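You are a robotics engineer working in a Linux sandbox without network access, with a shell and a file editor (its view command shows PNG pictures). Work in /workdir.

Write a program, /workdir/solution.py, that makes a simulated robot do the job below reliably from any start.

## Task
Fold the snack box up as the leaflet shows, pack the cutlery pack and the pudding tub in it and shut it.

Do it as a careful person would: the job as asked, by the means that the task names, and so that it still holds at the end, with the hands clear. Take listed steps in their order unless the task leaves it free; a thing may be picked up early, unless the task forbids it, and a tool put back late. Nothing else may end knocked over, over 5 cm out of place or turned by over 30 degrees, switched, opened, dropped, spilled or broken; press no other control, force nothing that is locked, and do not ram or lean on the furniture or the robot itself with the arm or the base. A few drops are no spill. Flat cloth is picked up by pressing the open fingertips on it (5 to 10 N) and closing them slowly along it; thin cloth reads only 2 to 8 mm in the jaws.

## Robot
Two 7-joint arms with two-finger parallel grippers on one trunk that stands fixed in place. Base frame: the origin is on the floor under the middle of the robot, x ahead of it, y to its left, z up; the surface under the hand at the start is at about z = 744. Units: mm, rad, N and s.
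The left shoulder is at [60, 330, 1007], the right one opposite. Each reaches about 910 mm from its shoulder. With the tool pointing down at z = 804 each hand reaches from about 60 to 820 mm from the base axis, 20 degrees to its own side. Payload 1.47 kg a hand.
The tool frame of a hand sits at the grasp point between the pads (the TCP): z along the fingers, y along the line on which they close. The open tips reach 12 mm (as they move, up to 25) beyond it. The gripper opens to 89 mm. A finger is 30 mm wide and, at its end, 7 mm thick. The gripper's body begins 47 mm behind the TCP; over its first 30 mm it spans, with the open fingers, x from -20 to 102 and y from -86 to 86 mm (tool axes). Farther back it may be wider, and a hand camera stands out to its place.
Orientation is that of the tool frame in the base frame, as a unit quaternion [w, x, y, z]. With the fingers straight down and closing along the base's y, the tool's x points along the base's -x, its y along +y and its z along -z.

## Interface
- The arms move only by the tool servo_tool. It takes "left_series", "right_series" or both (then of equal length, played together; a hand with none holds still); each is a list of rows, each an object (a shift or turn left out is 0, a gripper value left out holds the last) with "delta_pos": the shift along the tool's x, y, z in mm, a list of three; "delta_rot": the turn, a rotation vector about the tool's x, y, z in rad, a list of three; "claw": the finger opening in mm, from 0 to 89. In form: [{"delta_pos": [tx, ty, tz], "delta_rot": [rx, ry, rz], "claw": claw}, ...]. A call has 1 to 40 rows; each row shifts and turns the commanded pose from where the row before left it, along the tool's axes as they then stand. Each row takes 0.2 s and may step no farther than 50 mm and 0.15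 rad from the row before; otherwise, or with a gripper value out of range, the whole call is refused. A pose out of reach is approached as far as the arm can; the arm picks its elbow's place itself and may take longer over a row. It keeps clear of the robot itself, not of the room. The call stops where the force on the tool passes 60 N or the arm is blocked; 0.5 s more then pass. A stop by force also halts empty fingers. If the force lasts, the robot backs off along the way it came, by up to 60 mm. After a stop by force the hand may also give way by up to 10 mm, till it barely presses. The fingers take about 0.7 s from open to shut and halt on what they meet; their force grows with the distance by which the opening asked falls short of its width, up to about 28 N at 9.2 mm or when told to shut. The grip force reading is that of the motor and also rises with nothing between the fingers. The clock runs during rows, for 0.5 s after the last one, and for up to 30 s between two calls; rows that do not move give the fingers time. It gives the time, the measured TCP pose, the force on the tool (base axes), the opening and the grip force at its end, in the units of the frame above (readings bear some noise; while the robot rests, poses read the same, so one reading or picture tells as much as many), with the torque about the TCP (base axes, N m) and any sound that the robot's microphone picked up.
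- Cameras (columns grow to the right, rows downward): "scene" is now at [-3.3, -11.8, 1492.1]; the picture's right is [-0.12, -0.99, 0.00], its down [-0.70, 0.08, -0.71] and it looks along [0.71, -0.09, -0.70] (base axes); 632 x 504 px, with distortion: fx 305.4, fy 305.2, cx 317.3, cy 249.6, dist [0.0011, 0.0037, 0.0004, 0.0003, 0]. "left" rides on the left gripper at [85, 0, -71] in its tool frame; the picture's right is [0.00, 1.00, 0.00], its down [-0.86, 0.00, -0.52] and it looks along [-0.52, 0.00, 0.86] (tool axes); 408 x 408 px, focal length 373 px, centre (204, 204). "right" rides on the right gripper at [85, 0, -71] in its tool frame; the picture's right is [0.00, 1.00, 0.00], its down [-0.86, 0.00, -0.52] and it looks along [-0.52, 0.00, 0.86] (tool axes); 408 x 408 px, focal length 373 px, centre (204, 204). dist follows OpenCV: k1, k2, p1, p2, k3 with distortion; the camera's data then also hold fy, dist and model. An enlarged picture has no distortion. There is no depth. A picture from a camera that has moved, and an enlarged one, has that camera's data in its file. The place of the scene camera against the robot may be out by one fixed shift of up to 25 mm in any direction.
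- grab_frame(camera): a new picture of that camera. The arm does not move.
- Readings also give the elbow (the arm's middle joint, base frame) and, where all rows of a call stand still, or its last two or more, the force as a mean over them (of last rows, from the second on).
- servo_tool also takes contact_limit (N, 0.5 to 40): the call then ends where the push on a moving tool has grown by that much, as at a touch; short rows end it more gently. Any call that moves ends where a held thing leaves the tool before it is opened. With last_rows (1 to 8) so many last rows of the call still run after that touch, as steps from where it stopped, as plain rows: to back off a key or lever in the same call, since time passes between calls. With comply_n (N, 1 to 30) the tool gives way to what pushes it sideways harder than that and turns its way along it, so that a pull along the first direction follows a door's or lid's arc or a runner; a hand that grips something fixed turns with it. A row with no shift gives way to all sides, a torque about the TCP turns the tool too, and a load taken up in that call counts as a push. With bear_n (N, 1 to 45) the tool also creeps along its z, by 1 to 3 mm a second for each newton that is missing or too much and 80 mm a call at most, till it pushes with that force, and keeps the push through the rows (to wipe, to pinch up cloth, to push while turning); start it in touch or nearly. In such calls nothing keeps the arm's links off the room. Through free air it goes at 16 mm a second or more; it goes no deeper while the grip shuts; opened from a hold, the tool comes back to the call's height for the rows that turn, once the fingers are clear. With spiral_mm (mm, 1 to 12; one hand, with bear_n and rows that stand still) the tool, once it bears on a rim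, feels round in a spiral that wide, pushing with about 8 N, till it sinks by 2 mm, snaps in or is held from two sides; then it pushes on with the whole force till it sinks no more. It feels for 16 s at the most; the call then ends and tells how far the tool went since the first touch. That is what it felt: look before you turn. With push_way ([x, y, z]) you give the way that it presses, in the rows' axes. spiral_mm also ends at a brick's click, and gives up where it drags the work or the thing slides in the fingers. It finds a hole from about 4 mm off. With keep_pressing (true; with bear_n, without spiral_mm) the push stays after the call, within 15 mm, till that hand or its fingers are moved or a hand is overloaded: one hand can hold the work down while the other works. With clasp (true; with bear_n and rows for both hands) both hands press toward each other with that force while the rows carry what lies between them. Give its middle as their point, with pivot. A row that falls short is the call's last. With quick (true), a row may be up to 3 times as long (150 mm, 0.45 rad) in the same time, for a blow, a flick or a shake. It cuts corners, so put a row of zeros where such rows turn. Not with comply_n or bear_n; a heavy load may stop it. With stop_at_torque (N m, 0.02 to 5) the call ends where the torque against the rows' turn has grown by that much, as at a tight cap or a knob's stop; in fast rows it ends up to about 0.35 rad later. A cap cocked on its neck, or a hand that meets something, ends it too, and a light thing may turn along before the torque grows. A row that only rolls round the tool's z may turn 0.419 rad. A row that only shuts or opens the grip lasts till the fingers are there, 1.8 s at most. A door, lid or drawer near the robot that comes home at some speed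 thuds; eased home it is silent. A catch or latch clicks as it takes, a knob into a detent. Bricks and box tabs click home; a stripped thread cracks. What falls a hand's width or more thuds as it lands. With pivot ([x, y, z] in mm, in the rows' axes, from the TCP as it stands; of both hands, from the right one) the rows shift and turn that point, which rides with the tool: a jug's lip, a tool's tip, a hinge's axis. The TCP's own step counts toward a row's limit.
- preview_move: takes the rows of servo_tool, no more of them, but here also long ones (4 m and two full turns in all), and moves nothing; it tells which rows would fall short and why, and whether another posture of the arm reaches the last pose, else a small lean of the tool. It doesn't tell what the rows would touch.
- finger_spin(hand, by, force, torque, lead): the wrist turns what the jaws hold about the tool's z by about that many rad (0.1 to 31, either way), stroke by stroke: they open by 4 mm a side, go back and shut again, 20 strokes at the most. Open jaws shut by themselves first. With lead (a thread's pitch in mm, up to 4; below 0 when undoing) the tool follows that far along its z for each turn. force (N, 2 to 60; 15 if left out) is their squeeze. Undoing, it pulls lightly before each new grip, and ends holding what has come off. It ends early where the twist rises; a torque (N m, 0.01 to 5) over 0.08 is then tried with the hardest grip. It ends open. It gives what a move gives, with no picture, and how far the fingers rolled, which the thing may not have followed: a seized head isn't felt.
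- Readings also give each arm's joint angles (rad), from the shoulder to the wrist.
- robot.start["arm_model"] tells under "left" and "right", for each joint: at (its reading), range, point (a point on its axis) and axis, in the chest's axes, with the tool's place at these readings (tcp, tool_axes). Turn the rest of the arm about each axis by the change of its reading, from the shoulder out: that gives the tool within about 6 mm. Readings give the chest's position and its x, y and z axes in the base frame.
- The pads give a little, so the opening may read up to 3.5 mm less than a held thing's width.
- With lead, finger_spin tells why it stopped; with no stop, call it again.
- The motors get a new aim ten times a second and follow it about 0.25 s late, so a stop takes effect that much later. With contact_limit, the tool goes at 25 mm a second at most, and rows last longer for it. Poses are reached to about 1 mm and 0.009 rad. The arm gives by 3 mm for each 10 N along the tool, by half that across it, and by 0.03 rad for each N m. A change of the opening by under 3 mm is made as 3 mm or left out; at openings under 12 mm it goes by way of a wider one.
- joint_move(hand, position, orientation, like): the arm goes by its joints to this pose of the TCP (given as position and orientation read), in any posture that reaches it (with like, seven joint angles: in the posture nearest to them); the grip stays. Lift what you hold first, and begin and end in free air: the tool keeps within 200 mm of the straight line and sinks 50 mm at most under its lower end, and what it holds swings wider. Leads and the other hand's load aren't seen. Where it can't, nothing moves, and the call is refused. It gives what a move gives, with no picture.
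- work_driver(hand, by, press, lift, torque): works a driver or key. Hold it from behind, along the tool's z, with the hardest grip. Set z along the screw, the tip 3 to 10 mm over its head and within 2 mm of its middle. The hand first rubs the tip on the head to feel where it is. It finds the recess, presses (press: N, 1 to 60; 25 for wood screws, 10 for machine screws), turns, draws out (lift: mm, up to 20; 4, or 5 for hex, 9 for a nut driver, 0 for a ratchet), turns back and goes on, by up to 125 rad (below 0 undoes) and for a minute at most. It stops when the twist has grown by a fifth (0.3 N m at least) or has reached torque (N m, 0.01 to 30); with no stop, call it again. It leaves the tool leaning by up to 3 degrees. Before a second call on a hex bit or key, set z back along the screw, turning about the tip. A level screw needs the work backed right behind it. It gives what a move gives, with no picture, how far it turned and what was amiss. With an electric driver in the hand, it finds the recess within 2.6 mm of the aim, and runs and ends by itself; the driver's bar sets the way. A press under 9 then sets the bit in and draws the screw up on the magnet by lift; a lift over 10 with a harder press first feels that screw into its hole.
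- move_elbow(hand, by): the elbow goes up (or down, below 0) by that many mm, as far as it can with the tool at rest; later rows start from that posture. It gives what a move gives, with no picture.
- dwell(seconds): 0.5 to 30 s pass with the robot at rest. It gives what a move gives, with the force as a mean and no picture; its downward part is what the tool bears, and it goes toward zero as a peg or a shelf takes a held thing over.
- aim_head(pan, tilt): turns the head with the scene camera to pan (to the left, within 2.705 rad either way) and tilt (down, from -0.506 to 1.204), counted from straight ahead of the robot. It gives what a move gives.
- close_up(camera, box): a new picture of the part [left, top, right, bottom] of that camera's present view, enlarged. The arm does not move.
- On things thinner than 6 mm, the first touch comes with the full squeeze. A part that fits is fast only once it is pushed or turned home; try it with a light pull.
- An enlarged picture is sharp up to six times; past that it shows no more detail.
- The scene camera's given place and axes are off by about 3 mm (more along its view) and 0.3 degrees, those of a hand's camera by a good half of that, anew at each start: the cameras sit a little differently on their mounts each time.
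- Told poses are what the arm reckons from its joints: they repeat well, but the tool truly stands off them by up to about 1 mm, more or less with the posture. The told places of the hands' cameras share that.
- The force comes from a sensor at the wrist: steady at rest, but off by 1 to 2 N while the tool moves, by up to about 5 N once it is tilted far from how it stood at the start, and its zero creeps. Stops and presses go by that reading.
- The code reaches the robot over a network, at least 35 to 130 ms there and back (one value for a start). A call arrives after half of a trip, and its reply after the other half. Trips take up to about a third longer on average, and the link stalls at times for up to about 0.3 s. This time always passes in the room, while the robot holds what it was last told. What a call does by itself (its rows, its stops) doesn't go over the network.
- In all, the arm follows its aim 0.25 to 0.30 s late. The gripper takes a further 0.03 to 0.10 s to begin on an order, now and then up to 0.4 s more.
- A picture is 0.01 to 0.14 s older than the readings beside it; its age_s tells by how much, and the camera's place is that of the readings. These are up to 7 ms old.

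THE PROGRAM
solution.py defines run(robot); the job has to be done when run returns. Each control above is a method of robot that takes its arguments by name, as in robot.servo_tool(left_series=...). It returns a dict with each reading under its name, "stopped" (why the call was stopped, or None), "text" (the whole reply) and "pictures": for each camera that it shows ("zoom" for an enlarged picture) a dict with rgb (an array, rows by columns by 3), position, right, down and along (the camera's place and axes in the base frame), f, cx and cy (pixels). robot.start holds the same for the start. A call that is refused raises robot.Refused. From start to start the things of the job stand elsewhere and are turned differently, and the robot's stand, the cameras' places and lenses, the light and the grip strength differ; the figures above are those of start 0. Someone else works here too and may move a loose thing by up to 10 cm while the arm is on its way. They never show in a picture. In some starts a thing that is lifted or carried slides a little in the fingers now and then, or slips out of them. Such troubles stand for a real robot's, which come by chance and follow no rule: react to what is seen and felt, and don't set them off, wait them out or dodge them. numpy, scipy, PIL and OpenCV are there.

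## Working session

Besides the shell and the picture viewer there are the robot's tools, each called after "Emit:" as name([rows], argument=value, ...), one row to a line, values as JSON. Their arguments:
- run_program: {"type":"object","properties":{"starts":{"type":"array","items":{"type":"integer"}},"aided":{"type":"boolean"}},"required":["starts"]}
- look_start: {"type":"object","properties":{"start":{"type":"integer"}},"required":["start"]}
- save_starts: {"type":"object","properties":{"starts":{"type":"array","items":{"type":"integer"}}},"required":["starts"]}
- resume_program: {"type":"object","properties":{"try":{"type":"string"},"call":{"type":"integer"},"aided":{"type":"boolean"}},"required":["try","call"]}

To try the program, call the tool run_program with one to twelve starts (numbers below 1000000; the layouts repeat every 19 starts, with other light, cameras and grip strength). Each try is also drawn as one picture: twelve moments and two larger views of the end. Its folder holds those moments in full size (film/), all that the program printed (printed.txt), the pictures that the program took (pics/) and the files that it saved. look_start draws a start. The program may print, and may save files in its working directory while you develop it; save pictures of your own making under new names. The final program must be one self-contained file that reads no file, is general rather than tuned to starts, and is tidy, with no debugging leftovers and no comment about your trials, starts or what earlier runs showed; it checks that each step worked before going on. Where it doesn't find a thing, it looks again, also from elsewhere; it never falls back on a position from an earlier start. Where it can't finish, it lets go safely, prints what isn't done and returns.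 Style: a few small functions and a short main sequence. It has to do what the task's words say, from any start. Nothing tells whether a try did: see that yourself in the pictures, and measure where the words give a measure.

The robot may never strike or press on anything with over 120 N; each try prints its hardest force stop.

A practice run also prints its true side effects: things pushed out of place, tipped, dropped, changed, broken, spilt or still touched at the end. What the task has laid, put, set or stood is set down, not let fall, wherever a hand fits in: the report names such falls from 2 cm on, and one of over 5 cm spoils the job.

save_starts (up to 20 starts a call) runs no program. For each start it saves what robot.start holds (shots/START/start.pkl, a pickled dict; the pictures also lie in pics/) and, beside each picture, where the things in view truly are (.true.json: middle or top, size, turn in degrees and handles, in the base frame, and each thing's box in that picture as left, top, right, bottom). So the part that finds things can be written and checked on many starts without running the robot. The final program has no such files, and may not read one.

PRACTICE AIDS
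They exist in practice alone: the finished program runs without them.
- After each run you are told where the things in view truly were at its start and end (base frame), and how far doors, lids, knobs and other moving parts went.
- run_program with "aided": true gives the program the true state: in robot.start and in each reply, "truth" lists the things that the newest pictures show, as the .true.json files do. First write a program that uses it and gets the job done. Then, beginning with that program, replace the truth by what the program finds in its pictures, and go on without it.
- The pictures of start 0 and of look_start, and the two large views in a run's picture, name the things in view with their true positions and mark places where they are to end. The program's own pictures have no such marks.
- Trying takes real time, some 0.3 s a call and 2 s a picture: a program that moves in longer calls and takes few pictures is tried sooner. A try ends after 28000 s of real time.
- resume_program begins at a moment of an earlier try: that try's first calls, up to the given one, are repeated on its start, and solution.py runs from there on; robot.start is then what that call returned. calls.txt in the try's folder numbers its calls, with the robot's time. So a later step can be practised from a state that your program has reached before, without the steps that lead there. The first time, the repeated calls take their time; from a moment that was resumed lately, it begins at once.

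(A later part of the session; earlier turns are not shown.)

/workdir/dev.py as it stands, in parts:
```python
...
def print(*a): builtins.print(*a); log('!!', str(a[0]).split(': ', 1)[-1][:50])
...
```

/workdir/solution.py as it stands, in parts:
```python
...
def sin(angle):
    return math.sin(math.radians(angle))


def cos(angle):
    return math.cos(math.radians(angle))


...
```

View /workdir/m.png

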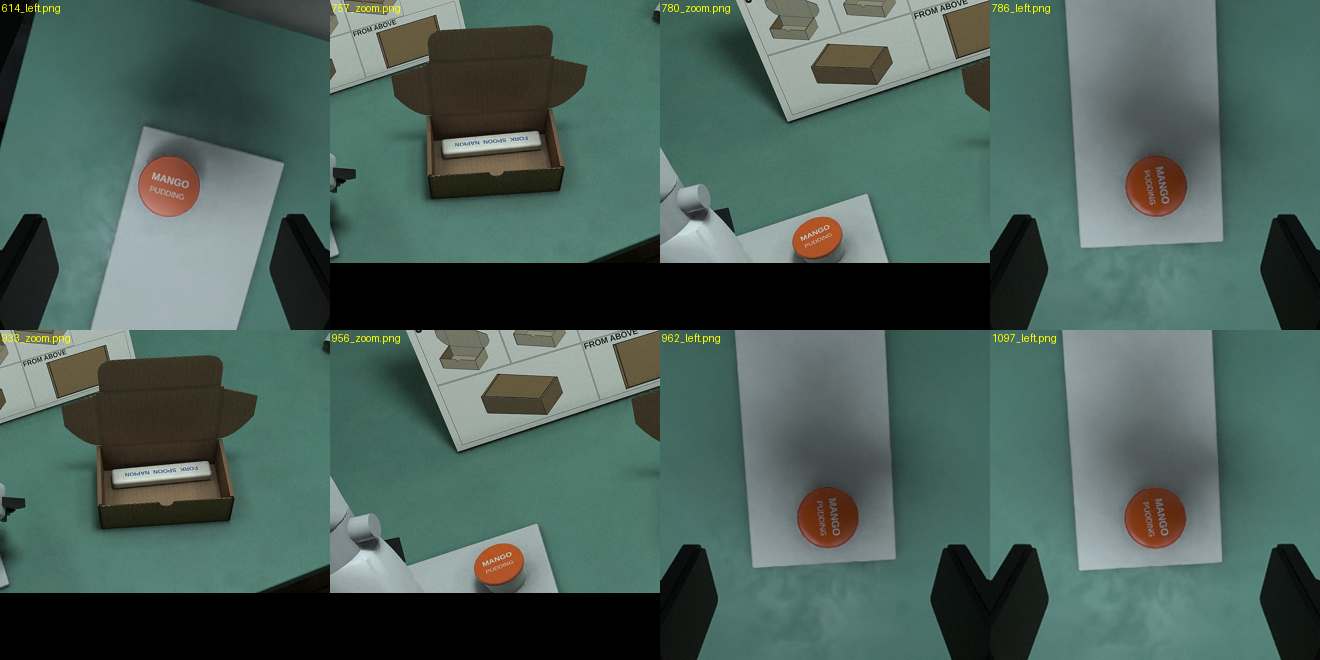

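Emit:
run_program(starts=[258,259,260,261,262,263,264,265,266], aided=false)

```text
start 258: the program ran to its end; ended at 1143 s after 578 calls; force stops 0; side effects: none; picture: runs/157_start258/film.png
truly, at the start (base frame, mm): snack box middle [315.0, -558.0, 750.0], turned -83.0 degrees; cutlery pack middle [599.0, -169.0, 765.0], turned 78.0 degrees; snack box inside top [319.0, -557.0, 751.0], turned -83.0 degrees; pudding tub middle [544.0, -43.0, 775.0], turned -10.0 degrees; snack box right front ear middle [243.0, -692.0, 750.0], turned to -0.0 degrees (shut 90.0, open 0.0); snack box front wall middle [226.0, -569.0, 750.0], turned to 0.0 degrees (shut 90.0, open 0.0); white kitchen board middle [565.0, -128.0, 753.0], turned -10.0 degrees; snack box right outer wall middle [332.0, -689.0, 750.0], turned to -0.0 degrees (shut 90.0, open 0.0); snack box right wall top middle [336.0, -722.0, 750.0], turned to -0.0 degrees (shut 90.0, open 0.0); snack box right inner wall middle [340.0, -754.0, 750.0], turned to 0.0 degrees (shut 90.0, open 0.0); snack box right back ear middle [418.0, -670.0, 750.0], turned to 0.0 degrees (shut 90.0, open 0.0)
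truly, at the end (base frame, mm): snack box middle [386.0, -338.0, 750.0], turned -95.0 degrees; cutlery pack middle [422.0, -345.0, 759.0], turned 88.0 degrees; snack box inside top [390.0, -339.0, 751.0], turned -95.0 degrees; pudding tub middle [377.0, -339.0, 769.0], turned 24.0 degrees; snack box right wall top middle [378.0, -437.0, 812.0], turned to 88.8 degrees (shut 90.0, open 0.0); snack box left wall top middle [394.0, -240.0, 812.0], turned to 88.5 degrees (shut 90.0, open 0.0); snack box right outer wall middle [378.0, -439.0, 781.0], turned to 89.6 degrees (shut 90.0, open 0.0); snack box left outer wall middle [394.0, -238.0, 781.0], turned to 89.6 degrees (shut 90.0, open 0.0); snack box right inner wall middle [379.0, -434.0, 781.0], turned to 90.6 degrees (shut 90.0, open 0.0); snack box right lid wing middle [378.0, -428.0, 786.0], turned to 95.3 degrees (shut 90.0, open 0.0); snack box left lid wing middle [393.0, -248.0, 786.0], turned to 95.5 degrees (shut 90.0, open 0.0); snack box left front ear middle [361.0, -237.0, 779.0], turned to 89.5 degrees (shut 90.0, open 0.0); white kitchen board middle [565.0, -128.0, 753.0], turned -10.0 degrees; leaflet middle [707.0, -647.0, 881.0], turned -104.0 degrees; snack box lid middle [386.0, -338.0, 810.0], turned to 90.9 degrees (shut 90.0, open 0.0); snack box back wall middle [444.0, -343.0, 781.0], turned to 91.1 degrees (shut 90.0, open 0.0)
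truly, parts that move: snack box right front ear turns from 90 (shut) to 0 (open) degrees: -0 at the start, -20 to 158 on the way, 89.5 at the end; snack box front wall turns from 90 (shut) to 0 (open) degrees: 0 at the start, 0 to 146.5 on the way, 89.3 at the end; snack box right outer wall turns from 90 (shut) to 0 (open) degrees: -0 at the start, -0 to 90.5 on the way, 89.6 at the end; snack box right wall top turns from 90 (shut) to 0 (open) degrees: -0 at the start, -0 to 103.3 on the way, 88.8 at the end; snack box right inner wall turns from 90 (shut) to 0 (open) degrees: 0 at the start, 0 to 105.3 on the way, 90.6 at the end; snack box right back ear turns from 90 (shut) to 0 (open) degrees: 0 at the start, -1.3 to 155.8 on the way, 89.5 at the end; snack box left outer wall turns from 90 (shut) to 0 (open) degrees: -0 at the start, -0 to 90.6 on the way, 89.6 at the end; snack box left wall top turns from 90 (shut) to 0 (open) degrees: 0 at the start, -0.7 to 103.4 on the way, 88.5 at the end
The snack box is folded, packed and shut.

start 259: the program ran to its end; ended at 1211 s after 591 calls; force stops 0; side effects: none; picture: runs/157_start259/film.png
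truly, at the start (base frame, mm): snack box middle [617.0, -158.0, 746.0], turned -179.0 degrees; cutlery pack middle [749.0, 197.0, 762.0], turned -130.0 degrees; snack box inside top [617.0, -162.0, 747.0], turned -179.0 degrees; pudding tub middle [736.0, 60.0, 771.0], turned 142.0 degrees; snack box right lid wing middle [503.0, -339.0, 746.0], turned to 0.0 degrees (shut 90.0, open 0.0); snack box right back ear middle [493.0, -248.0, 746.0], turned to 0.0 degrees (shut 90.0, open 0.0); snack box lid middle [619.0, -336.0, 746.0], turned to 0.0 degrees (shut 90.0, open 0.0); snack box back wall middle [618.0, -248.0, 746.0], turned to -0.0 degrees (shut 90.0, open 0.0); snack box right outer wall middle [485.0, -160.0, 746.0], turned to -0.0 degrees (shut 90.0, open 0.0); snack box tuck flap middle [620.0, -421.0, 746.0], turned to -0.0 degrees (shut 90.0, open 0.0); snack box right wall top middle [451.0, -160.0, 746.0], turned to -0.0 degrees (shut 90.0, open 0.0); snack box right inner wall middle [419.0, -161.0, 746.0], turned to -0.0 degrees (shut 90.0, open 0.0); snack box left lid wing middle [735.0, -336.0, 746.0], turned to 0.0 degrees (shut 90.0, open 0.0); snack box left back ear middle [742.0, -245.0, 746.0], turned to 0.0 degrees (shut 90.0, open 0.0); snack box right front ear middle [491.0, -72.0, 746.0], turned to -0.0 degrees (shut 90.0, open 0.0); snack box front wall middle [616.0, -69.0, 746.0], turned to 0.0 degrees (shut 90.0, open 0.0)
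truly, at the end (base frame, mm): snack box middle [537.0, -187.0, 746.0], turned -98.0 degrees; cutlery pack middle [573.0, -188.0, 756.0], turned 85.0 degrees; snack box inside top [541.0, -187.0, 747.0], turned -98.0 degrees; pudding tub middle [529.0, -185.0, 765.0], turned 156.0 degrees; snack box left wall top middle [551.0, -89.0, 808.0], turned to 88.8 degrees (shut 90.0, open 0.0); snack box right wall top middle [523.0, -284.0, 808.0], turned to 89.6 degrees (shut 90.0, open 0.0); snack box left outer wall middle [551.0, -87.0, 778.0], turned to 89.6 degrees (shut 90.0, open 0.0); snack box left front ear middle [518.0, -84.0, 776.0], turned to 89.6 degrees (shut 90.0, open 0.0); snack box right outer wall middle [523.0, -287.0, 778.0], turned to 89.6 degrees (shut 90.0, open 0.0); snack box left inner wall middle [551.0, -92.0, 778.0], turned to 90.6 degrees (shut 90.0, open 0.0); snack box left lid wing middle [549.0, -97.0, 783.0], turned to 95.5 degrees (shut 90.0, open 0.0); snack box right inner wall middle [524.0, -282.0, 778.0], turned to 89.7 degrees (shut 90.0, open 0.0); snack box right lid wing middle [524.0, -276.0, 783.0], turned to 94.7 degrees (shut 90.0, open 0.0); white kitchen board middle [759.0, 144.0, 749.0], turned 142.0 degrees; snack box lid middle [537.0, -187.0, 806.0], turned to 91.0 degrees (shut 90.0, open 0.0); snack box front wall middle [479.0, -178.0, 777.0], turned to 89.4 degrees (shut 90.0, open 0.0)
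truly, parts that move: snack box right lid wing turns from 90 (shut) to 0 (open) degrees: 0 at the start, -0.2 to 159.3 on the way, 94.7 at the end; snack box right back ear turns from 90 (shut) to 0 (open) degrees: 0 at the start, -1.3 to 154.5 on the way, 89.5 at the end; snack box lid turns from 90 (shut) to 0 (open) degrees: 0 at the start, -2.6 to 91 on the way, 91 at the end; snack box back wall turns from 90 (shut) to 0 (open) degrees: -0 at the start, -0 to 93.5 on the way, 91 at the end; snack box right outer wall turns from 90 (shut) to 0 (open) degrees: -0 at the start, -0 to 90.6 on the way, 89.6 at the end; snack box tuck flap turns from 90 (shut) to 0 (open) degrees: -0 at the start, -1.8 to 116.4 on the way, 88.6 at the end; snack box right wall top turns from 90 (shut) to 0 (open) degrees: -0 at the start, -0 to 102.9 on the way, 89.6 at the end; snack box right inner wall turns from 90 (shut) to 0 (open) degrees: -0 at the start, -0 to 106 on the way, 89.7 at the end
The snack box is folded, packed and shut.

start 260: the program ran to its end; ended at 1170 s after 630 calls; force stops 0; side effects: none; picture: runs/157_start260/film.png
truly, at the start (base frame, mm): snack box middle [571.0, -302.0, 734.0], turned -168.0 degrees; cutlery pack middle [478.0, 179.0, 750.0], turned -108.0 degrees; snack box inside top [572.0, -306.0, 735.0], turned -168.0 degrees; pudding tub middle [518.0, 48.0, 759.0], turned 164.0 degrees; white kitchen board middle [507.0, 134.0, 737.0], turned 164.0 degrees; snack box right inner wall middle [377.0, -342.0, 734.0], turned to -0.0 degrees (shut 90.0, open 0.0); snack box right wall top middle [409.0, -335.0, 734.0], turned to -0.0 degrees (shut 90.0, open 0.0); snack box right outer wall middle [442.0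, -329.0, 734.0], turned to -0.0 degrees (shut 90.0, open 0.0); snack box right front ear middle [432.0, -241.0, 734.0], turned to -0.0 degrees (shut 90.0, open 0.0); snack box right back ear middle [467.0, -413.0, 734.0], turned to 0.0 degrees (shut 90.0, open 0.0); snack box front wall middle [553.0, -215.0, 734.0], turned to 0.0 degrees (shut 90.0, open 0.0); snack box right lid wing middle [494.0, -501.0, 734.0], turned to 0.0 degrees (shut 90.0, open 0.0); snack box back wall middle [589.0, -390.0, 734.0], turned to -0.0 degrees (shut 90.0, open 0.0); snack box left front ear middle [676.0, -191.0, 734.0], turned to -0.0 degrees (shut 90.0, open 0.0); snack box lid middle [607.0, -476.0, 734.0], turned to 0.0 degrees (shut 90.0, open 0.0)
truly, at the end (base frame, mm): snack box middle [496.0, -279.0, 734.0], turned -100.0 degrees; cutlery pack middle [533.0, -287.0, 744.0], turned -99.0 degrees; snack box inside top [500.0, -280.0, 735.0], turned -100.0 degrees; pudding tub middle [492.0, -279.0, 753.0], turned -177.0 degrees; white kitchen board middle [507.0, 134.0, 737.0], turned 164.0 degrees; snack box left wall top middle [514.0, -182.0, 797.0], turned to 88.5 degrees (shut 90.0, open 0.0); snack box right wall top middle [478.0, -377.0, 797.0], turned to 88.3 degrees (shut 90.0, open 0.0); snack box left front ear middle [481.0, -177.0, 764.0], turned to 89.6 degrees (shut 90.0, open 0.0); snack box left outer wall middle [514.0, -180.0, 766.0], turned to 89.6 degrees (shut 90.0, open 0.0); snack box right outer wall middle [478.0, -379.0, 766.0], turned to 89.6 degrees (shut 90.0, open 0.0); snack box left lid wing middle [512.0, -191.0, 771.0], turned to 95.6 degrees (shut 90.0, open 0.0); snack box right inner wall middle [479.0, -374.0, 766.0], turned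 to 91.0 degrees (shut 90.0, open 0.0); snack box right lid wing middle [479.0, -368.0, 771.0], turned to 94.9 degrees (shut 90.0, open 0.0); snack box lid middle [496.0, -279.0, 794.0], turned to 91.0 degrees (shut 90.0, open 0.0); snack box front wall middle [438.0, -269.0, 765.0], turned to 89.4 degrees (shut 90.0, open 0.0); snack box tuck flap middle [440.0, -269.0, 764.0], turned to 88.6 degrees (shut 90.0, open 0.0)
truly, parts that move: snack box right inner wall turns from 90 (shut) to 0 (open) degrees: -0 at the start, -0 to 100.4 on the way, 91 at the end; snack box right wall top turns from 90 (shut) to 0 (open) degrees: -0 at the start, -0 to 103.7 on the way, 88.3 at the end; snack box right outer wall turns from 90 (shut) to 0 (open) degrees: -0 at the start, -0 to 90.5 on the way, 89.6 at the end; snack box right front ear turns from 90 (shut) to 0 (open) degrees: -0 at the start, -22.1 to 155.2 on the way, 89.5 at the end; snack box right back ear turns from 90 (shut) to 0 (open) degrees: 0 at the start, -1.3 to 158.6 on the way, 89.5 at the end; snack box front wall turns from 90 (shut) to 0 (open) degrees: 0 at the start, 0 to 147.2 on the way, 89.4 at the end; snack box right lid wing turns from 90 (shut) to 0 (open) degrees: 0 at the start, 0 to 161.3 on the way, 94.9 at the end; snack box back wall turns from 90 (shut) to 0 (open) degrees: -0 at the start, -0 to 93.5 on the way, 90.9 at the end
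The snack box is folded, packed and shut.

start 261: the program ran to its end; ended at 1177 s after 588 calls; force stops 0; side effects: none; picture: runs/157_start261/film.png
truly, at the start (base frame, mm): snack box middle [593.0, -206.0, 749.0], turned -66.0 degrees; cutlery pack middle [722.0, 286.0, 764.0], turned 115.0 degrees; snack box inside top [597.0, -204.0, 750.0], turned -66.0 degrees; pudding tub middle [603.0, 354.0, 774.0], turned 27.0 degrees; snack box left front ear middle [462.0, -128.0, 749.0], turned to -0.0 degrees (shut 90.0, open 0.0); snack box front wall middle [511.0, -242.0, 749.0], turned to 0.0 degrees (shut 90.0, open 0.0); snack box left outer wall middle [539.0, -85.0, 749.0], turned to -0.0 degrees (shut 90.0, open 0.0); snack box left wall top middle [525.0, -55.0, 749.0], turned to 0.0 degrees (shut 90.0, open 0.0); snack box left inner wall middle [512.0, -25.0, 749.0], turned to 0.0 degrees (shut 90.0, open 0.0); snack box right front ear middle [564.0, -355.0, 749.0], turned to -0.0 degrees (shut 90.0, open 0.0); snack box left back ear middle [622.0, -56.0, 749.0], turned to 0.0 degrees (shut 90.0, open 0.0); snack box back wall middle [675.0, -169.0, 749.0], turned to -0.0 degrees (shut 90.0, open 0.0); snack box right outer wall middle [647.0, -326.0, 749.0], turned to -0.0 degrees (shut 90.0, open 0.0); snack box right wall top middle [661.0, -356.0, 749.0], turned to -0.0 degrees (shut 90.0, open 0.0); white kitchen board middle [671.0, 299.0, 752.0], turned 27.0 degrees; snack box right back ear middle [724.0, -283.0, 749.0], turned to 0.0 degrees (shut 90.0, open 0.0)
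truly, at the end (base frame, mm): snack box middle [562.0, -162.0, 749.0], turned -97.0 degrees; cutlery pack middle [598.0, -166.0, 758.0], turned 85.0 degrees; snack box inside top [566.0, -163.0, 750.0], turned -97.0 degrees; pudding tub middle [556.0, -162.0, 768.0], turned 17.0 degrees; snack box left wall top middle [575.0, -64.0, 811.0], turned to 88.6 degrees (shut 90.0, open 0.0); snack box right wall top middle [550.0, -260.0, 811.0], turned to 88.3 degrees (shut 90.0, open 0.0); snack box left outer wall middle [576.0, -62.0, 780.0], turned to 89.6 degrees (shut 90.0, open 0.0); snack box right outer wall middle [549.0, -262.0, 780.0], turned to 89.6 degrees (shut 90.0, open 0.0); snack box left inner wall middle [575.0, -67.0, 781.0], turned to 90.7 degrees (shut 90.0, open 0.0); snack box left lid wing middle [574.0, -73.0, 786.0], turned to 95.9 degrees (shut 90.0, open 0.0); snack box right inner wall middle [550.0, -257.0, 781.0], turned to 91.0 degrees (shut 90.0, open 0.0); snack box right lid wing middle [550.0, -252.0, 786.0], turned to 94.5 degrees (shut 90.0, open 0.0); white kitchen board middle [671.0, 299.0, 752.0], turned 27.0 degrees; snack box lid middle [563.0, -162.0, 809.0], turned to 91.0 degrees (shut 90.0, open 0.0); snack box front wall middle [504.0, -155.0, 780.0], turned to 89.4 degrees (shut 90.0, open 0.0); snack box tuck flap middle [506.0, -155.0, 779.0], turned to 88.6 degrees (shut 90.0, open 0.0)
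truly, parts that move: snack box left front ear turns from 90 (shut) to 0 (open) degrees: -0 at the start, -10.2 to 159.1 on the way, 89.8 at the end; snack box front wall turns from 90 (shut) to 0 (open) degrees: 0 at the start, 0 to 142.9 on the way, 89.4 at the end; snack box left outer wall turns from 90 (shut) to 0 (open) degrees: -0 at the start, -0.1 to 90.5 on the way, 89.6 at the end; snack box left wall top turns from 90 (shut) to 0 (open) degrees: 0 at the start, -0.4 to 103.4 on the way, 88.6 at the end; snack box left inner wall turns from 90 (shut) to 0 (open) degrees: 0 at the start, -0.3 to 106.9 on the way, 90.7 at the end; snack box right front ear turns from 90 (shut) to 0 (open) degrees: -0 at the start, -10.2 to 158.6 on the way, 89.8 at the end; snack box left back ear turns from 90 (shut) to 0 (open) degrees: 0 at the start, -8.1 to 154 on the way, 89.6 at the end; snack box back wall turns from 90 (shut) to 0 (open) degrees: -0 at the start, -0 to 93.3 on the way, 91 at the end
The snack box is folded, packed and shut.

start 262: the program ran to its end; ended at 1296 s after 692 calls; force stops 0; side effects: none; picture: runs/157_start262/film.png
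truly, at the start (base frame, mm): snack box middle [568.0, -64.0, 751.0], turned -82.0 degrees; cutlery pack middle [631.0, 383.0, 766.0], turned -27.0 degrees; snack box inside top [572.0, -63.0, 752.0], turned -82.0 degrees; pudding tub middle [767.0, 402.0, 776.0], turned -115.0 degrees; snack box front wall middle [479.0, -76.0, 751.0], turned to 0.0 degrees (shut 90.0, open 0.0); snack box left front ear middle [464.0, 48.0, 751.0], turned to -0.0 degrees (shut 90.0, open 0.0); snack box right front ear middle [497.0, -199.0, 751.0], turned to -0.0 degrees (shut 90.0, open 0.0); snack box left outer wall middle [550.0, 67.0, 751.0], turned to -0.0 degrees (shut 90.0, open 0.0); snack box right outer wall middle [586.0, -194.0, 751.0], turned to 0.0 degrees (shut 90.0, open 0.0); snack box left wall top middle [545.0, 100.0, 751.0], turned to 0.0 degrees (shut 90.0, open 0.0); snack box right wall top middle [590.0, -227.0, 751.0], turned to 0.0 degrees (shut 90.0, open 0.0); snack box back wall middle [656.0, -51.0, 751.0], turned to -0.0 degrees (shut 90.0, open 0.0); snack box left inner wall middle [541.0, 133.0, 751.0], turned to 0.0 degrees (shut 90.0, open 0.0); snack box right inner wall middle [595.0, -260.0, 751.0], turned to 0.0 degrees (shut 90.0, open 0.0); snack box left back ear middle [638.0, 72.0, 751.0], turned to 0.0 degrees (shut 90.0, open 0.0); snack box right back ear middle [672.0, -175.0, 751.0], turned to 0.0 degrees (shut 90.0, open 0.0)
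truly, at the end (base frame, mm): snack box middle [607.0, -115.0, 751.0], turned -91.0 degrees; cutlery pack middle [644.0, -120.0, 760.0], turned -90.0 degrees; snack box inside top [611.0, -115.0, 752.0], turned -91.0 degrees; pudding tub middle [601.0, -117.0, 770.0], turned -124.0 degrees; snack box right wall top middle [605.0, -214.0, 813.0], turned to 88.7 degrees (shut 90.0, open 0.0); snack box left wall top middle [608.0, -16.0, 813.0], turned to 88.8 degrees (shut 90.0, open 0.0); snack box right outer wall middle [605.0, -216.0, 782.0], turned to 89.6 degrees (shut 90.0, open 0.0); snack box left outer wall middle [608.0, -14.0, 782.0], turned to 89.6 degrees (shut 90.0, open 0.0); snack box right inner wall middle [605.0, -211.0, 782.0], turned to 90.6 degrees (shut 90.0, open 0.0); snack box right lid wing middle [604.0, -205.0, 787.0], turned to 94.9 degrees (shut 90.0, open 0.0); snack box left inner wall middle [608.0, -19.0, 782.0], turned to 90.5 degrees (shut 90.0, open 0.0); snack box left lid wing middle [607.0, -25.0, 787.0], turned to 95.6 degrees (shut 90.0, open 0.0); white kitchen board middle [679.0, 405.0, 754.0], turned -115.0 degrees; snack box lid middle [607.0, -115.0, 811.0], turned to 91.0 degrees (shut 90.0, open 0.0); snack box front wall middle [548.0, -114.0, 781.0], turned to 89.4 degrees (shut 90.0, open 0.0); snack box tuck flap middle [550.0, -114.0, 781.0], turned to 88.6 degrees (shut 90.0, open 0.0)
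truly, parts that move: snack box front wall turns from 90 (shut) to 0 (open) degrees: 0 at the start, 0 to 145.1 on the way, 89.4 at the end; snack box left front ear turns from 90 (shut) to 0 (open) degrees: -0 at the start, -14.5 to 161.2 on the way, 89.6 at the end; snack box right front ear turns from 90 (shut) to 0 (open) degrees: -0 at the start, -14.5 to 157.3 on the way, 89.5 at the end; snack box left outer wall turns from 90 (shut) to 0 (open) degrees: -0 at the start, -1.8 to 90.6 on the way, 89.6 at the end; snack box right outer wall turns from 90 (shut) to 0 (open) degrees: 0 at the start, 0 to 90.5 on the way, 89.6 at the end; snack box left wall top turns from 90 (shut) to 0 (open) degrees: 0 at the start, -0.7 to 103.7 on the way, 88.8 at the end; snack box right wall top turns from 90 (shut) to 0 (open) degrees: 0 at the start, 0 to 103.3 on the way, 88.7 at the end; snack box back wall turns from 90 (shut) to 0 (open) degrees: -0 at the start, -0 to 93.8 on the way, 91 at the end
Trying to raise the front wall: the front wall was not bent far enough.
Trying to make room for the tub: the cutlery pack is not at the back.
The snack box is folded, packed and shut.

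start 263: the program ran to its end; ended at 1122 s after 568 calls; force stops 0; side effects: none; picture: runs/157_start263/film.png
truly, at the start (base frame, mm): snack box middle [620.0, -347.0, 744.0], turned -43.0 degrees; cutlery pack middle [705.0, 94.0, 760.0], turned -96.0 degrees; snack box inside top [623.0, -344.0, 745.0], turned -43.0 degrees; pudding tub middle [771.0, -26.0, 769.0], turned 176.0 degrees; snack box left front ear middle [469.0, -327.0, 744.0], turned to -0.0 degrees (shut 90.0, open 0.0); snack box front wall middle [559.0, -413.0, 744.0], turned to 0.0 degrees (shut 90.0, open 0.0); snack box left outer wall middle [523.0, -258.0, 744.0], turned to -0.0 degrees (shut 90.0, open 0.0); snack box left wall top middle [498.0, -235.0, 744.0], turned to -0.0 degrees (shut 90.0, open 0.0); snack box left inner wall middle [474.0, -213.0, 744.0], turned to -0.0 degrees (shut 90.0, open 0.0); snack box left back ear middle [588.0, -198.0, 744.0], turned to 0.0 degrees (shut 90.0, open 0.0); snack box right front ear middle [652.0, -496.0, 744.0], turned to -0.0 degrees (shut 90.0, open 0.0); snack box back wall middle [681.0, -281.0, 744.0], turned to -0.0 degrees (shut 90.0, open 0.0); snack box right outer wall middle [717.0, -437.0, 744.0], turned to -0.0 degrees (shut 90.0, open 0.0); snack box right wall top middle [741.0, -459.0, 744.0], turned to -0.0 degrees (shut 90.0, open 0.0)
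truly, at the end (base frame, mm): snack box middle [570.0, -229.0, 744.0], turned -92.0 degrees; cutlery pack middle [606.0, -229.0, 754.0], turned -89.0 degrees; snack box inside top [574.0, -229.0, 745.0], turned -92.0 degrees; pudding tub middle [561.0, -230.0, 763.0], turned -159.0 degrees; snack box left wall top middle [573.0, -131.0, 806.0], turned to 88.6 degrees (shut 90.0, open 0.0); snack box right wall top middle [566.0, -328.0, 806.0], turned to 88.4 degrees (shut 90.0, open 0.0); snack box left outer wall middle [573.0, -128.0, 775.0], turned to 89.6 degrees (shut 90.0, open 0.0); snack box left front ear middle [541.0, -130.0, 774.0], turned to 89.8 degrees (shut 90.0, open 0.0); snack box right outer wall middle [566.0, -330.0, 775.0], turned to 89.6 degrees (shut 90.0, open 0.0); snack box left lid wing middle [572.0, -139.0, 781.0], turned to 96.2 degrees (shut 90.0, open 0.0); snack box right inner wall middle [566.0, -325.0, 776.0], turned to 90.9 degrees (shut 90.0, open 0.0); snack box right lid wing middle [566.0, -320.0, 781.0], turned to 94.5 degrees (shut 90.0, open 0.0); white kitchen board middle [742.0, 56.0, 747.0], turned 176.0 degrees; snack box lid middle [570.0, -229.0, 804.0], turned to 91.0 degrees (shut 90.0, open 0.0); snack box front wall middle [511.0, -227.0, 775.0], turned to 89.4 degrees (shut 90.0, open 0.0); snack box tuck flap middle [513.0, -227.0, 774.0], turned to 88.6 degrees (shut 90.0, open 0.0)
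truly, parts that move: snack box left front ear turns from 90 (shut) to 0 (open) degrees: -0 at the start, -7.2 to 162.8 on the way, 89.8 at the end; snack box front wall turns from 90 (shut) to 0 (open) degrees: 0 at the start, 0 to 141.4 on the way, 89.4 at the end; snack box left outer wall turns from 90 (shut) to 0 (open) degrees: -0 at the start, -3 to 90.6 on the way, 89.6 at the end; snack box left wall top turns from 90 (shut) to 0 (open) degrees: -0 at the start, -0.3 to 103.1 on the way, 88.6 at the end; snack box left inner wall turns from 90 (shut) to 0 (open) degrees: -0 at the start, -0.2 to 106.9 on the way, 90.8 at the end; snack box left back ear turns from 90 (shut) to 0 (open) degrees: 0 at the start, -13.8 to 158 on the way, 89.9 at the end; snack box right front ear turns from 90 (shut) to 0 (open) degrees: -0 at the start, -7.2 to 158.4 on the way, 89.5 at the end; snack box back wall turns from 90 (shut) to 0 (open) degrees: -0 at the start, -0 to 93.5 on the way, 91 at the end
The snack box is folded, packed and shut.

start 264: the program ran to its end; ended at 1067 s after 502 calls; force stops 0; side effects: none; picture: runs/157_start264/film.png
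truly, at the start (base frame, mm): snack box middle [595.0, -288.0, 747.0], turned -127.0 degrees; cutlery pack middle [758.0, 41.0, 762.0], turned 59.0 degrees; snack box inside top [598.0, -291.0, 748.0], turned -127.0 degrees; pudding tub middle [747.0, 178.0, 772.0], turned -29.0 degrees; snack box right front ear middle [450.0, -335.0, 747.0], turned to -0.0 degrees (shut 90.0, open 0.0); snack box front wall middle [523.0, -235.0, 747.0], turned to 0.0 degrees (shut 90.0, open 0.0); snack box right outer wall middle [516.0, -394.0, 747.0], turned to -0.0 degrees (shut 90.0, open 0.0); snack box right wall top middle [496.0, -421.0, 747.0], turned to 0.0 degrees (shut 90.0, open 0.0); snack box right inner wall middle [476.0, -447.0, 747.0], turned to 0.0 degrees (shut 90.0, open 0.0); snack box left front ear middle [598.0, -136.0, 747.0], turned to -0.0 degrees (shut 90.0, open 0.0); white kitchen board middle [739.0, 91.0, 750.0], turned -29.0 degrees; snack box right back ear middle [591.0, -440.0, 747.0], turned to 0.0 degrees (shut 90.0, open 0.0); snack box back wall middle [666.0, -342.0, 747.0], turned to -0.0 degrees (shut 90.0, open 0.0); snack box left outer wall middle [673.0, -182.0, 747.0], turned to -0.0 degrees (shut 90.0, open 0.0); snack box left inner wall middle [713.0, -129.0, 747.0], turned to 0.0 degrees (shut 90.0, open 0.0); snack box left wall top middle [693.0, -156.0, 747.0], turned to 0.0 degrees (shut 90.0, open 0.0)
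truly, at the end (base frame, mm): snack box middle [554.0, -248.0, 747.0], turned -92.0 degrees; cutlery pack middle [589.0, -246.0, 756.0], turned -89.0 degrees; snack box inside top [558.0, -248.0, 748.0], turned -92.0 degrees; pudding tub middle [544.0, -244.0, 766.0], turned -17.0 degrees; snack box right wall top middle [550.0, -346.0, 809.0], turned to 88.4 degrees (shut 90.0, open 0.0); snack box left wall top middle [558.0, -149.0, 809.0], turned to 88.6 degrees (shut 90.0, open 0.0); snack box right outer wall middle [550.0, -349.0, 778.0], turned to 89.6 degrees (shut 90.0, open 0.0); snack box left outer wall middle [558.0, -147.0, 778.0], turned to 89.6 degrees (shut 90.0, open 0.0); snack box left front ear middle [525.0, -148.0, 776.0], turned to 89.5 degrees (shut 90.0, open 0.0); snack box right inner wall middle [550.0, -344.0, 778.0], turned to 90.9 degrees (shut 90.0, open 0.0); snack box right lid wing middle [550.0, -338.0, 783.0], turned to 95.7 degrees (shut 90.0, open 0.0); snack box left lid wing middle [557.0, -157.0, 783.0], turned to 95.1 degrees (shut 90.0, open 0.0); white kitchen board middle [739.0, 91.0, 750.0], turned -29.0 degrees; snack box lid middle [554.0, -248.0, 807.0], turned to 91.1 degrees (shut 90.0, open 0.0); snack box front wall middle [495.0, -245.0, 777.0], turned to 89.4 degrees (shut 90.0, open 0.0); snack box tuck flap middle [497.0, -245.0, 777.0], turned to 88.5 degrees (shut 90.0, open 0.0)
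truly, parts that move: snack box right front ear turns from 90 (shut) to 0 (open) degrees: -0 at the start, -16.9 to 159.6 on the way, 89.5 at the end; snack box front wall turns from 90 (shut) to 0 (open) degrees: 0 at the start, 0 to 145.4 on the way, 89.4 at the end; snack box right outer wall turns from 90 (shut) to 0 (open) degrees: -0 at the start, -0 to 90.6 on the way, 89.6 at the end; snack box right wall top turns from 90 (shut) to 0 (open) degrees: 0 at the start, 0 to 103.5 on the way, 88.4 at the end; snack box right inner wall turns from 90 (shut) to 0 (open) degrees: 0 at the start, 0 to 105.6 on the way, 90.9 at the end; snack box left front ear turns from 90 (shut) to 0 (open) degrees: -0 at the start, -16.9 to 156.8 on the way, 89.5 at the end; snack box right back ear turns from 90 (shut) to 0 (open) degrees: 0 at the start, -1.3 to 157.2 on the way, 89.5 at the end; snack box back wall turns from 90 (shut) to 0 (open) degrees: -0 at the start, -0 to 92.2 on the way, 90.9 at the end
The snack box is folded, packed and shut.

start 265: the program ran to its end; ended at 1226 s after 594 calls; force stops 0; side effects: none; picture: runs/157_start265/film.png
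truly, at the start (base frame, mm): snack box middle [558.0, -193.0, 742.0], turned -101.0 degrees; cutlery pack middle [705.0, 44.0, 759.0], turned -7.0 degrees; snack box inside top [562.0, -194.0, 743.0], turned -101.0 degrees; pudding tub middle [826.0, 109.0, 768.0], turned -95.0 degrees; snack box right front ear middle [448.0, -298.0, 742.0], turned to -0.0 degrees (shut 90.0, open 0.0); snack box right outer wall middle [533.0, -322.0, 742.0], turned to 0.0 degrees (shut 90.0, open 0.0); snack box right wall top middle [527.0, -355.0, 742.0], turned to -0.0 degrees (shut 90.0, open 0.0); snack box front wall middle [470.0, -176.0, 742.0], turned to -0.0 degrees (shut 90.0, open 0.0); snack box right inner wall middle [520.0, -387.0, 742.0], turned to -0.0 degrees (shut 90.0, open 0.0); snack box right back ear middle [621.0, -332.0, 742.0], turned to 0.0 degrees (shut 90.0, open 0.0); snack box left front ear middle [495.0, -54.0, 742.0], turned to 0.0 degrees (shut 90.0, open 0.0); snack box left inner wall middle [595.0, 2.0, 742.0], turned to -0.1 degrees (shut 90.0, open 0.0); snack box back wall middle [646.0, -210.0, 742.0], turned to 0.0 degrees (shut 90.0, open 0.0); snack box left wall top middle [589.0, -30.0, 742.0], turned to -0.2 degrees (shut 90.0, open 0.0); snack box left outer wall middle [583.0, -63.0, 742.0], turned to 0.1 degrees (shut 90.0, open 0.0); snack box right lid wing middle [712.0, -341.0, 742.0], turned to 0.0 degrees (shut 90.0, open 0.0)
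truly, at the end (base frame, mm): snack box middle [531.0, -232.0, 742.0], turned -98.0 degrees; cutlery pack middle [567.0, -237.0, 751.0], turned -96.0 degrees; snack box inside top [535.0, -233.0, 743.0], turned -98.0 degrees; pudding tub middle [524.0, -232.0, 761.0], turned -88.0 degrees; snack box left wall top middle [545.0, -135.0, 804.0], turned to 88.7 degrees (shut 90.0, open 0.0); snack box right wall top middle [516.0, -330.0, 804.0], turned to 89.0 degrees (shut 90.0, open 0.0); snack box left outer wall middle [545.0, -132.0, 773.0], turned to 89.6 degrees (shut 90.0, open 0.0); snack box left front ear middle [513.0, -130.0, 772.0], turned to 89.8 degrees (shut 90.0, open 0.0); snack box right outer wall middle [516.0, -332.0, 773.0], turned to 89.6 degrees (shut 90.0, open 0.0); snack box left lid wing middle [543.0, -143.0, 779.0], turned to 96.6 degrees (shut 90.0, open 0.0); snack box right lid wing middle [517.0, -322.0, 779.0], turned to 93.3 degrees (shut 90.0, open 0.0); snack box right inner wall middle [517.0, -327.0, 774.0], turned to 90.3 degrees (shut 90.0, open 0.0); white kitchen board middle [745.0, 85.0, 745.0], turned -96.0 degrees; snack box lid middle [531.0, -232.0, 802.0], turned to 91.1 degrees (shut 90.0, open 0.0); snack box front wall middle [473.0, -224.0, 773.0], turned to 89.4 degrees (shut 90.0, open 0.0); snack box tuck flap middle [475.0, -224.0, 772.0], turned to 88.5 degrees (shut 90.0, open 0.0)
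truly, parts that move: snack box right front ear turns from 90 (shut) to 0 (open) degrees: -0 at the start, -25.3 to 160.9 on the way, 89.9 at the end; snack box right outer wall turns from 90 (shut) to 0 (open) degrees: 0 at the start, 0 to 90.6 on the way, 89.6 at the end; snack box right wall top turns from 90 (shut) to 0 (open) degrees: -0 at the start, -0 to 100.8 on the way, 89 at the end; snack box front wall turns from 90 (shut) to 0 (open) degrees: -0 at the start, -0 to 148.3 on the way, 89.4 at the end; snack box right inner wall turns from 90 (shut) to 0 (open) degrees: -0 at the start, -0 to 106.3 on the way, 90.3 at the end; snack box right back ear turns from 90 (shut) to 0 (open) degrees: 0 at the start, -1.3 to 150.5 on the way, 89.5 at the end; snack box left front ear turns from 90 (shut) to 0 (open) degrees: 0 at the start, -25.3 to 161.1 on the way, 89.8 at the end; snack box left inner wall turns from 90 (shut) to 0 (open) degrees: -0.1 at the start, -0.2 to 107.2 on the way, 90.7 at the end
The snack box is folded, packed and shut.

start 266: the program ran to its end; ended at 1221 s after 609 calls; force stops 0; side effects: none; picture: runs/157_start266/film.png
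truly, at the start (base frame, mm): snack box middle [567.0, -161.0, 745.0], turned -94.0 degrees; cutlery pack middle [766.0, 166.0, 762.0], turned -161.0 degrees; snack box inside top [571.0, -161.0, 746.0], turned -94.0 degrees; pudding tub middle [685.0, 55.0, 772.0], turned 111.0 degrees; snack box front wall middle [478.0, -154.0, 746.0], turned to -0.0 degrees (shut 90.0, open 0.0); snack box left front ear middle [489.0, -30.0, 746.0], turned to -0.0 degrees (shut 90.0, open 0.0); snack box right front ear middle [470.0, -278.0, 746.0], turned to -0.0 degrees (shut 90.0, open 0.0); snack box left inner wall middle [582.0, 36.0, 745.0], turned to 0.0 degrees (shut 90.0, open 0.0); snack box left wall top middle [580.0, 4.0, 745.0], turned to -0.1 degrees (shut 90.0, open 0.0); snack box left outer wall middle [577.0, -30.0, 745.0], turned to -0.0 degrees (shut 90.0, open 0.0); snack box right outer wall middle [557.0, -293.0, 745.0], turned to 0.0 degrees (shut 90.0, open 0.0); snack box right wall top middle [554.0, -326.0, 746.0], turned to -0.0 degrees (shut 90.0, open 0.0); snack box right inner wall middle [552.0, -359.0, 746.0], turned to -0.0 degrees (shut 90.0, open 0.0)
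truly, at the end (base frame, mm): snack box middle [521.0, -222.0, 745.0], turned -98.0 degrees; cutlery pack middle [551.0, -226.0, 755.0], turned 82.0 degrees; snack box inside top [525.0, -222.0, 746.0], turned -98.0 degrees; pudding tub middle [508.0, -221.0, 764.0], turned 124.0 degrees; snack box right wall top middle [506.0, -319.0, 807.0], turned to 88.9 degrees (shut 90.0, open 0.0); snack box left wall top middle [535.0, -124.0, 807.0], turned to 88.4 degrees (shut 90.0, open 0.0); snack box right outer wall middle [506.0, -322.0, 777.0], turned to 89.6 degrees (shut 90.0, open 0.0); snack box right inner wall middle [507.0, -316.0, 777.0], turned to 90.5 degrees (shut 90.0, open 0.0); snack box right lid wing middle [507.0, -311.0, 782.0], turned to 95.7 degrees (shut 90.0, open 0.0); snack box left outer wall middle [535.0, -122.0, 777.0], turned to 89.6 degrees (shut 90.0, open 0.0); snack box left front ear middle [502.0, -119.0, 775.0], turned to 89.5 degrees (shut 90.0, open 0.0); snack box left inner wall middle [534.0, -127.0, 777.0], turned to 90.9 degrees (shut 90.0, open 0.0); snack box left lid wing middle [533.0, -131.0, 782.0], turned to 93.3 degrees (shut 90.0, open 0.0); white kitchen board middle [747.0, 116.0, 748.0], turned 111.0 degrees; snack box lid middle [521.0, -222.0, 805.0], turned to 91.1 degrees (shut 90.0, open 0.0); snack box front wall middle [462.0, -213.0, 776.0], turned to 89.4 degrees (shut 90.0, open 0.0)
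truly, parts that move: snack box front wall turns from 90 (shut) to 0 (open) degrees: -0 at the start, -0 to 142.2 on the way, 89.4 at the end; snack box left front ear turns from 90 (shut) to 0 (open) degrees: -0 at the start, -8.9 to 161.8 on the way, 89.5 at the end; snack box right front ear turns from 90 (shut) to 0 (open) degrees: -0 at the start, -8.9 to 157.2 on the way, 89.6 at the end; snack box left inner wall turns from 90 (shut) to 0 (open) degrees: 0 at the start, -0.4 to 106.7 on the way, 90.9 at the end; snack box left wall top turns from 90 (shut) to 0 (open) degrees: -0.1 at the start, -1.3 to 103 on the way, 88.4 at the end; snack box left outer wall turns from 90 (shut) to 0 (open) degrees: -0 at the start, -1.2 to 90.6 on the way, 89.6 at the end; snack box right outer wall turns from 90 (shut) to 0 (open) degrees: 0 at the start, 0 to 90.5 on the way, 89.6 at the end; snack box right wall top turns from 90 (shut) to 0 (open) degrees: -0 at the start, -0 to 103.2 on the way, 88.9 at the end
The snack box is folded, packed and shut.
```

View /workdir/runs/157_start262/film.png

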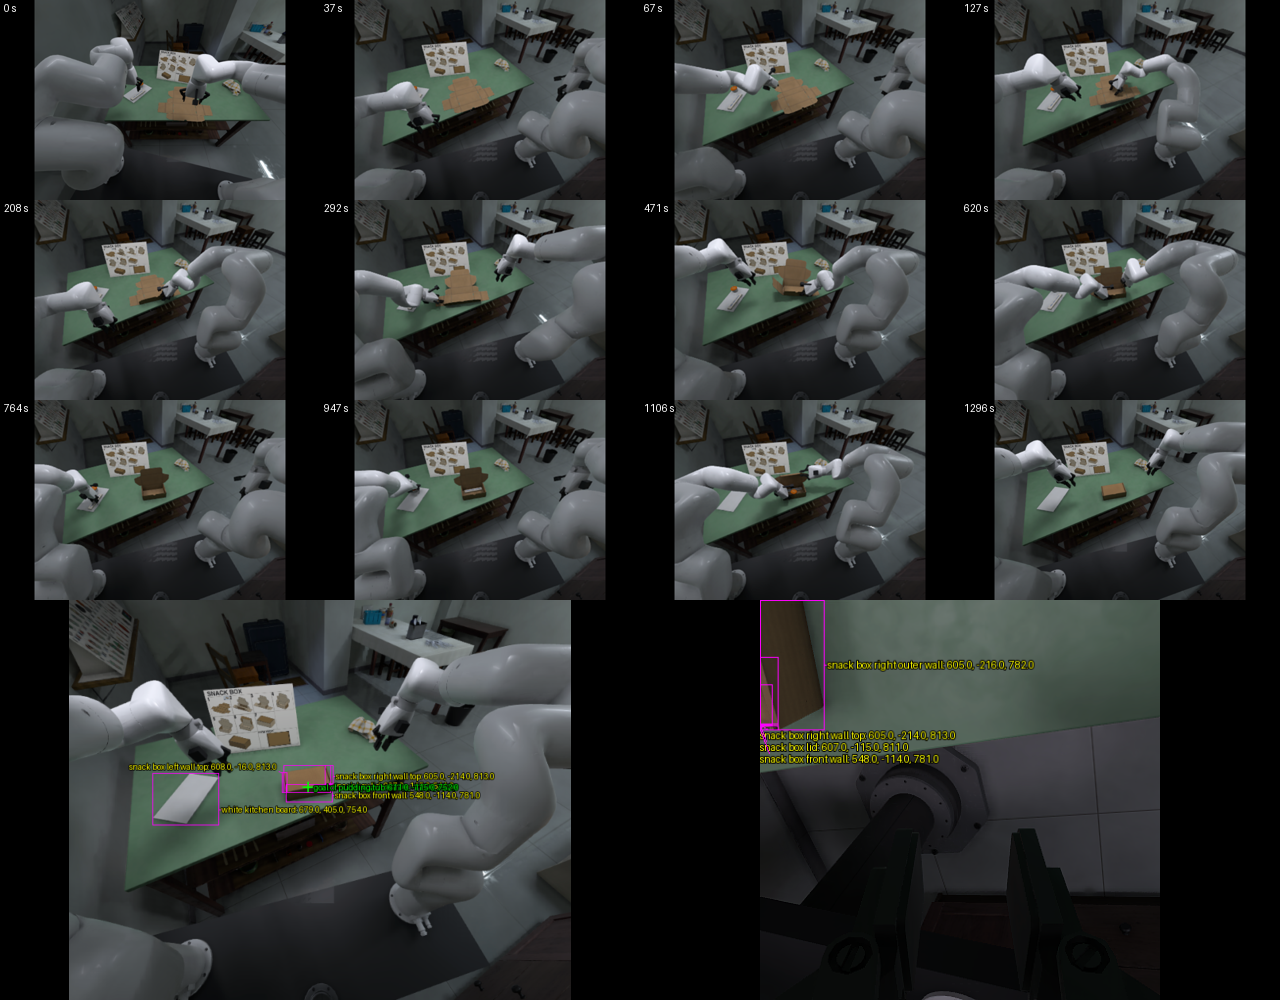

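```bash
cd /workdir && python3 - <<'E'
import numpy as np
D={258:((386,-338,750),-95,(422,-345,759),(377,-339,769)),
259:((537,-187,746),-98,(573,-188,756),(529,-185,765)),
260:((496,-279,734),-100,(533,-287,744),(492,-279,753)),
261:((562,-162,749),-97,(598,-166,758),(556,-162,768)),
262:((607,-115,751),-91,(644,-120,760),(601,-117,770)),
263:((570,-229,744),-92,(606,-229,754),(561,-230,763)),
264:((554,-248,747),-92,(589,-246,756),(544,-244,766)),
265:((531,-232,742),-98,(567,-237,751),(524,-232,761)),
266:((521,-222,745),-98,(551,-226,755),(508,-221,764))}
for s,(b,a,p,t) in D.items():
    a=np.radians(a);R=np.array([[np.cos(a),-np.sin(a),0],[np.sin(a),np.cos(a),0],[0,0,1]])
    print(s,'pack',((np.array(p)-b)@R).round(),'tub',((np.array(t)-b)@R).round())
E
cmp solution.py runs/157_start266/solution.py && echo "solution.py is the tested file"; grep -n "#\|print(" solution.py; grep -niE "truth|debug|earlier run|start [0-9]|TODO" solution.py; cat src/i_main.py
```

```text
258 pack [ 4. 36.  9.] tub [ 2. -9. 19.]
259 pack [-4. 36. 10.] tub [-1. -8. 19.]
260 pack [ 1. 38. 10.] tub [ 1. -4. 19.]
261 pack [-0. 36.  9.] tub [ 1. -6. 19.]
262 pack [ 4. 37.  9.] tub [ 2. -6. 19.]
263 pack [-1. 36. 10.] tub [ 1. -9. 19.]
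264 pack [-3. 35.  9.] tub [ -4. -10.  19.]
265 pack [-0. 36.  9.] tub [ 1. -7. 19.]
266 pack [-0. 30. 10.] tub [  1. -13.  19.]
solution.py is the tested file
33:# ---------------------------------------------------------------- geometry
97:# ---------------------------------------------------------------- the blank
165:# ---------------------------------------------------------------- seeing
332:# ---------------------------------------------------------------- moving
522:# ---------------------------------------------------------------- keeping track
625:# ---------------------------------------------------------------- laying the blank out
631:NOTCHES = vec((165, 70, 1), (165, -70, -1), (133, 131, 0))  # u, v and the way along v in which a notch is open
884:# ---------------------------------------------------------------- folding the tray
1193:# ---------------------------------------------------------------- packing
1373:# ---------------------------------------------------------------- the lid
1487:# ---------------------------------------------------------------- the job
1520:            print(f"Trying to {name}: {setback}.")
1530:            print("Not done:", ", ".join(name for name, *_ in STEPS[index:]))
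1532:    print("The snack box is folded, packed and shut.")


# ---------------------------------------------------------------- the job

STEPS = (
    ("find the blank", survey),
    ("find the table's height", feel_table),
    ("raise the front wall", fold_front_wall),
    ("slide the blank within easy reach", bring_in_reach),
    ("break the back crease", start_back_wall),
    ("raise the back wall", fold_back_wall),
    ("slide the blank in front of the robot", tow),
    ("turn the left ears in", raise_side, LEFT),
    ("turn the right ears in", raise_side, RIGHT),
    ("lock the right wall", roll_side, RIGHT),
    ("lock the left wall", roll_side, LEFT),
    ("pack the cutlery pack", pack, PACK),
    ("make room for the tub", make_room),
    ("pack the pudding tub", pack, TUB),
    ("fold the tuck flap", fold_flap),
    ("fold the right wing", fold_wing, RIGHT),
    ("fold the left wing", fold_wing, LEFT),
    ("shut the lid", shut_lid),
)


def attempt(arms, eyes, name, step, *details):
    """Tries a step up to five times, letting go and looking again after each setback."""
    for earlier in range(5):
        try:
            if earlier and eyes.box:
                eyes.look()
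            step(arms, eyes, *details)
            return True
        except (Setback, arms.robot.Refused) as setback:
            print(f"Trying to {name}: {setback}.")
            arms.let_go()
    return False


def run(robot):
    arms = Arms(robot, AHEAD)
    eyes = Eyes(robot, arms)
    for index, step in enumerate(STEPS):
        if not attempt(arms, eyes, *step):
            print("Not done:", ", ".join(name for name, *_ in STEPS[index:]))
            return
    print("The snack box is folded, packed and shut.")
```

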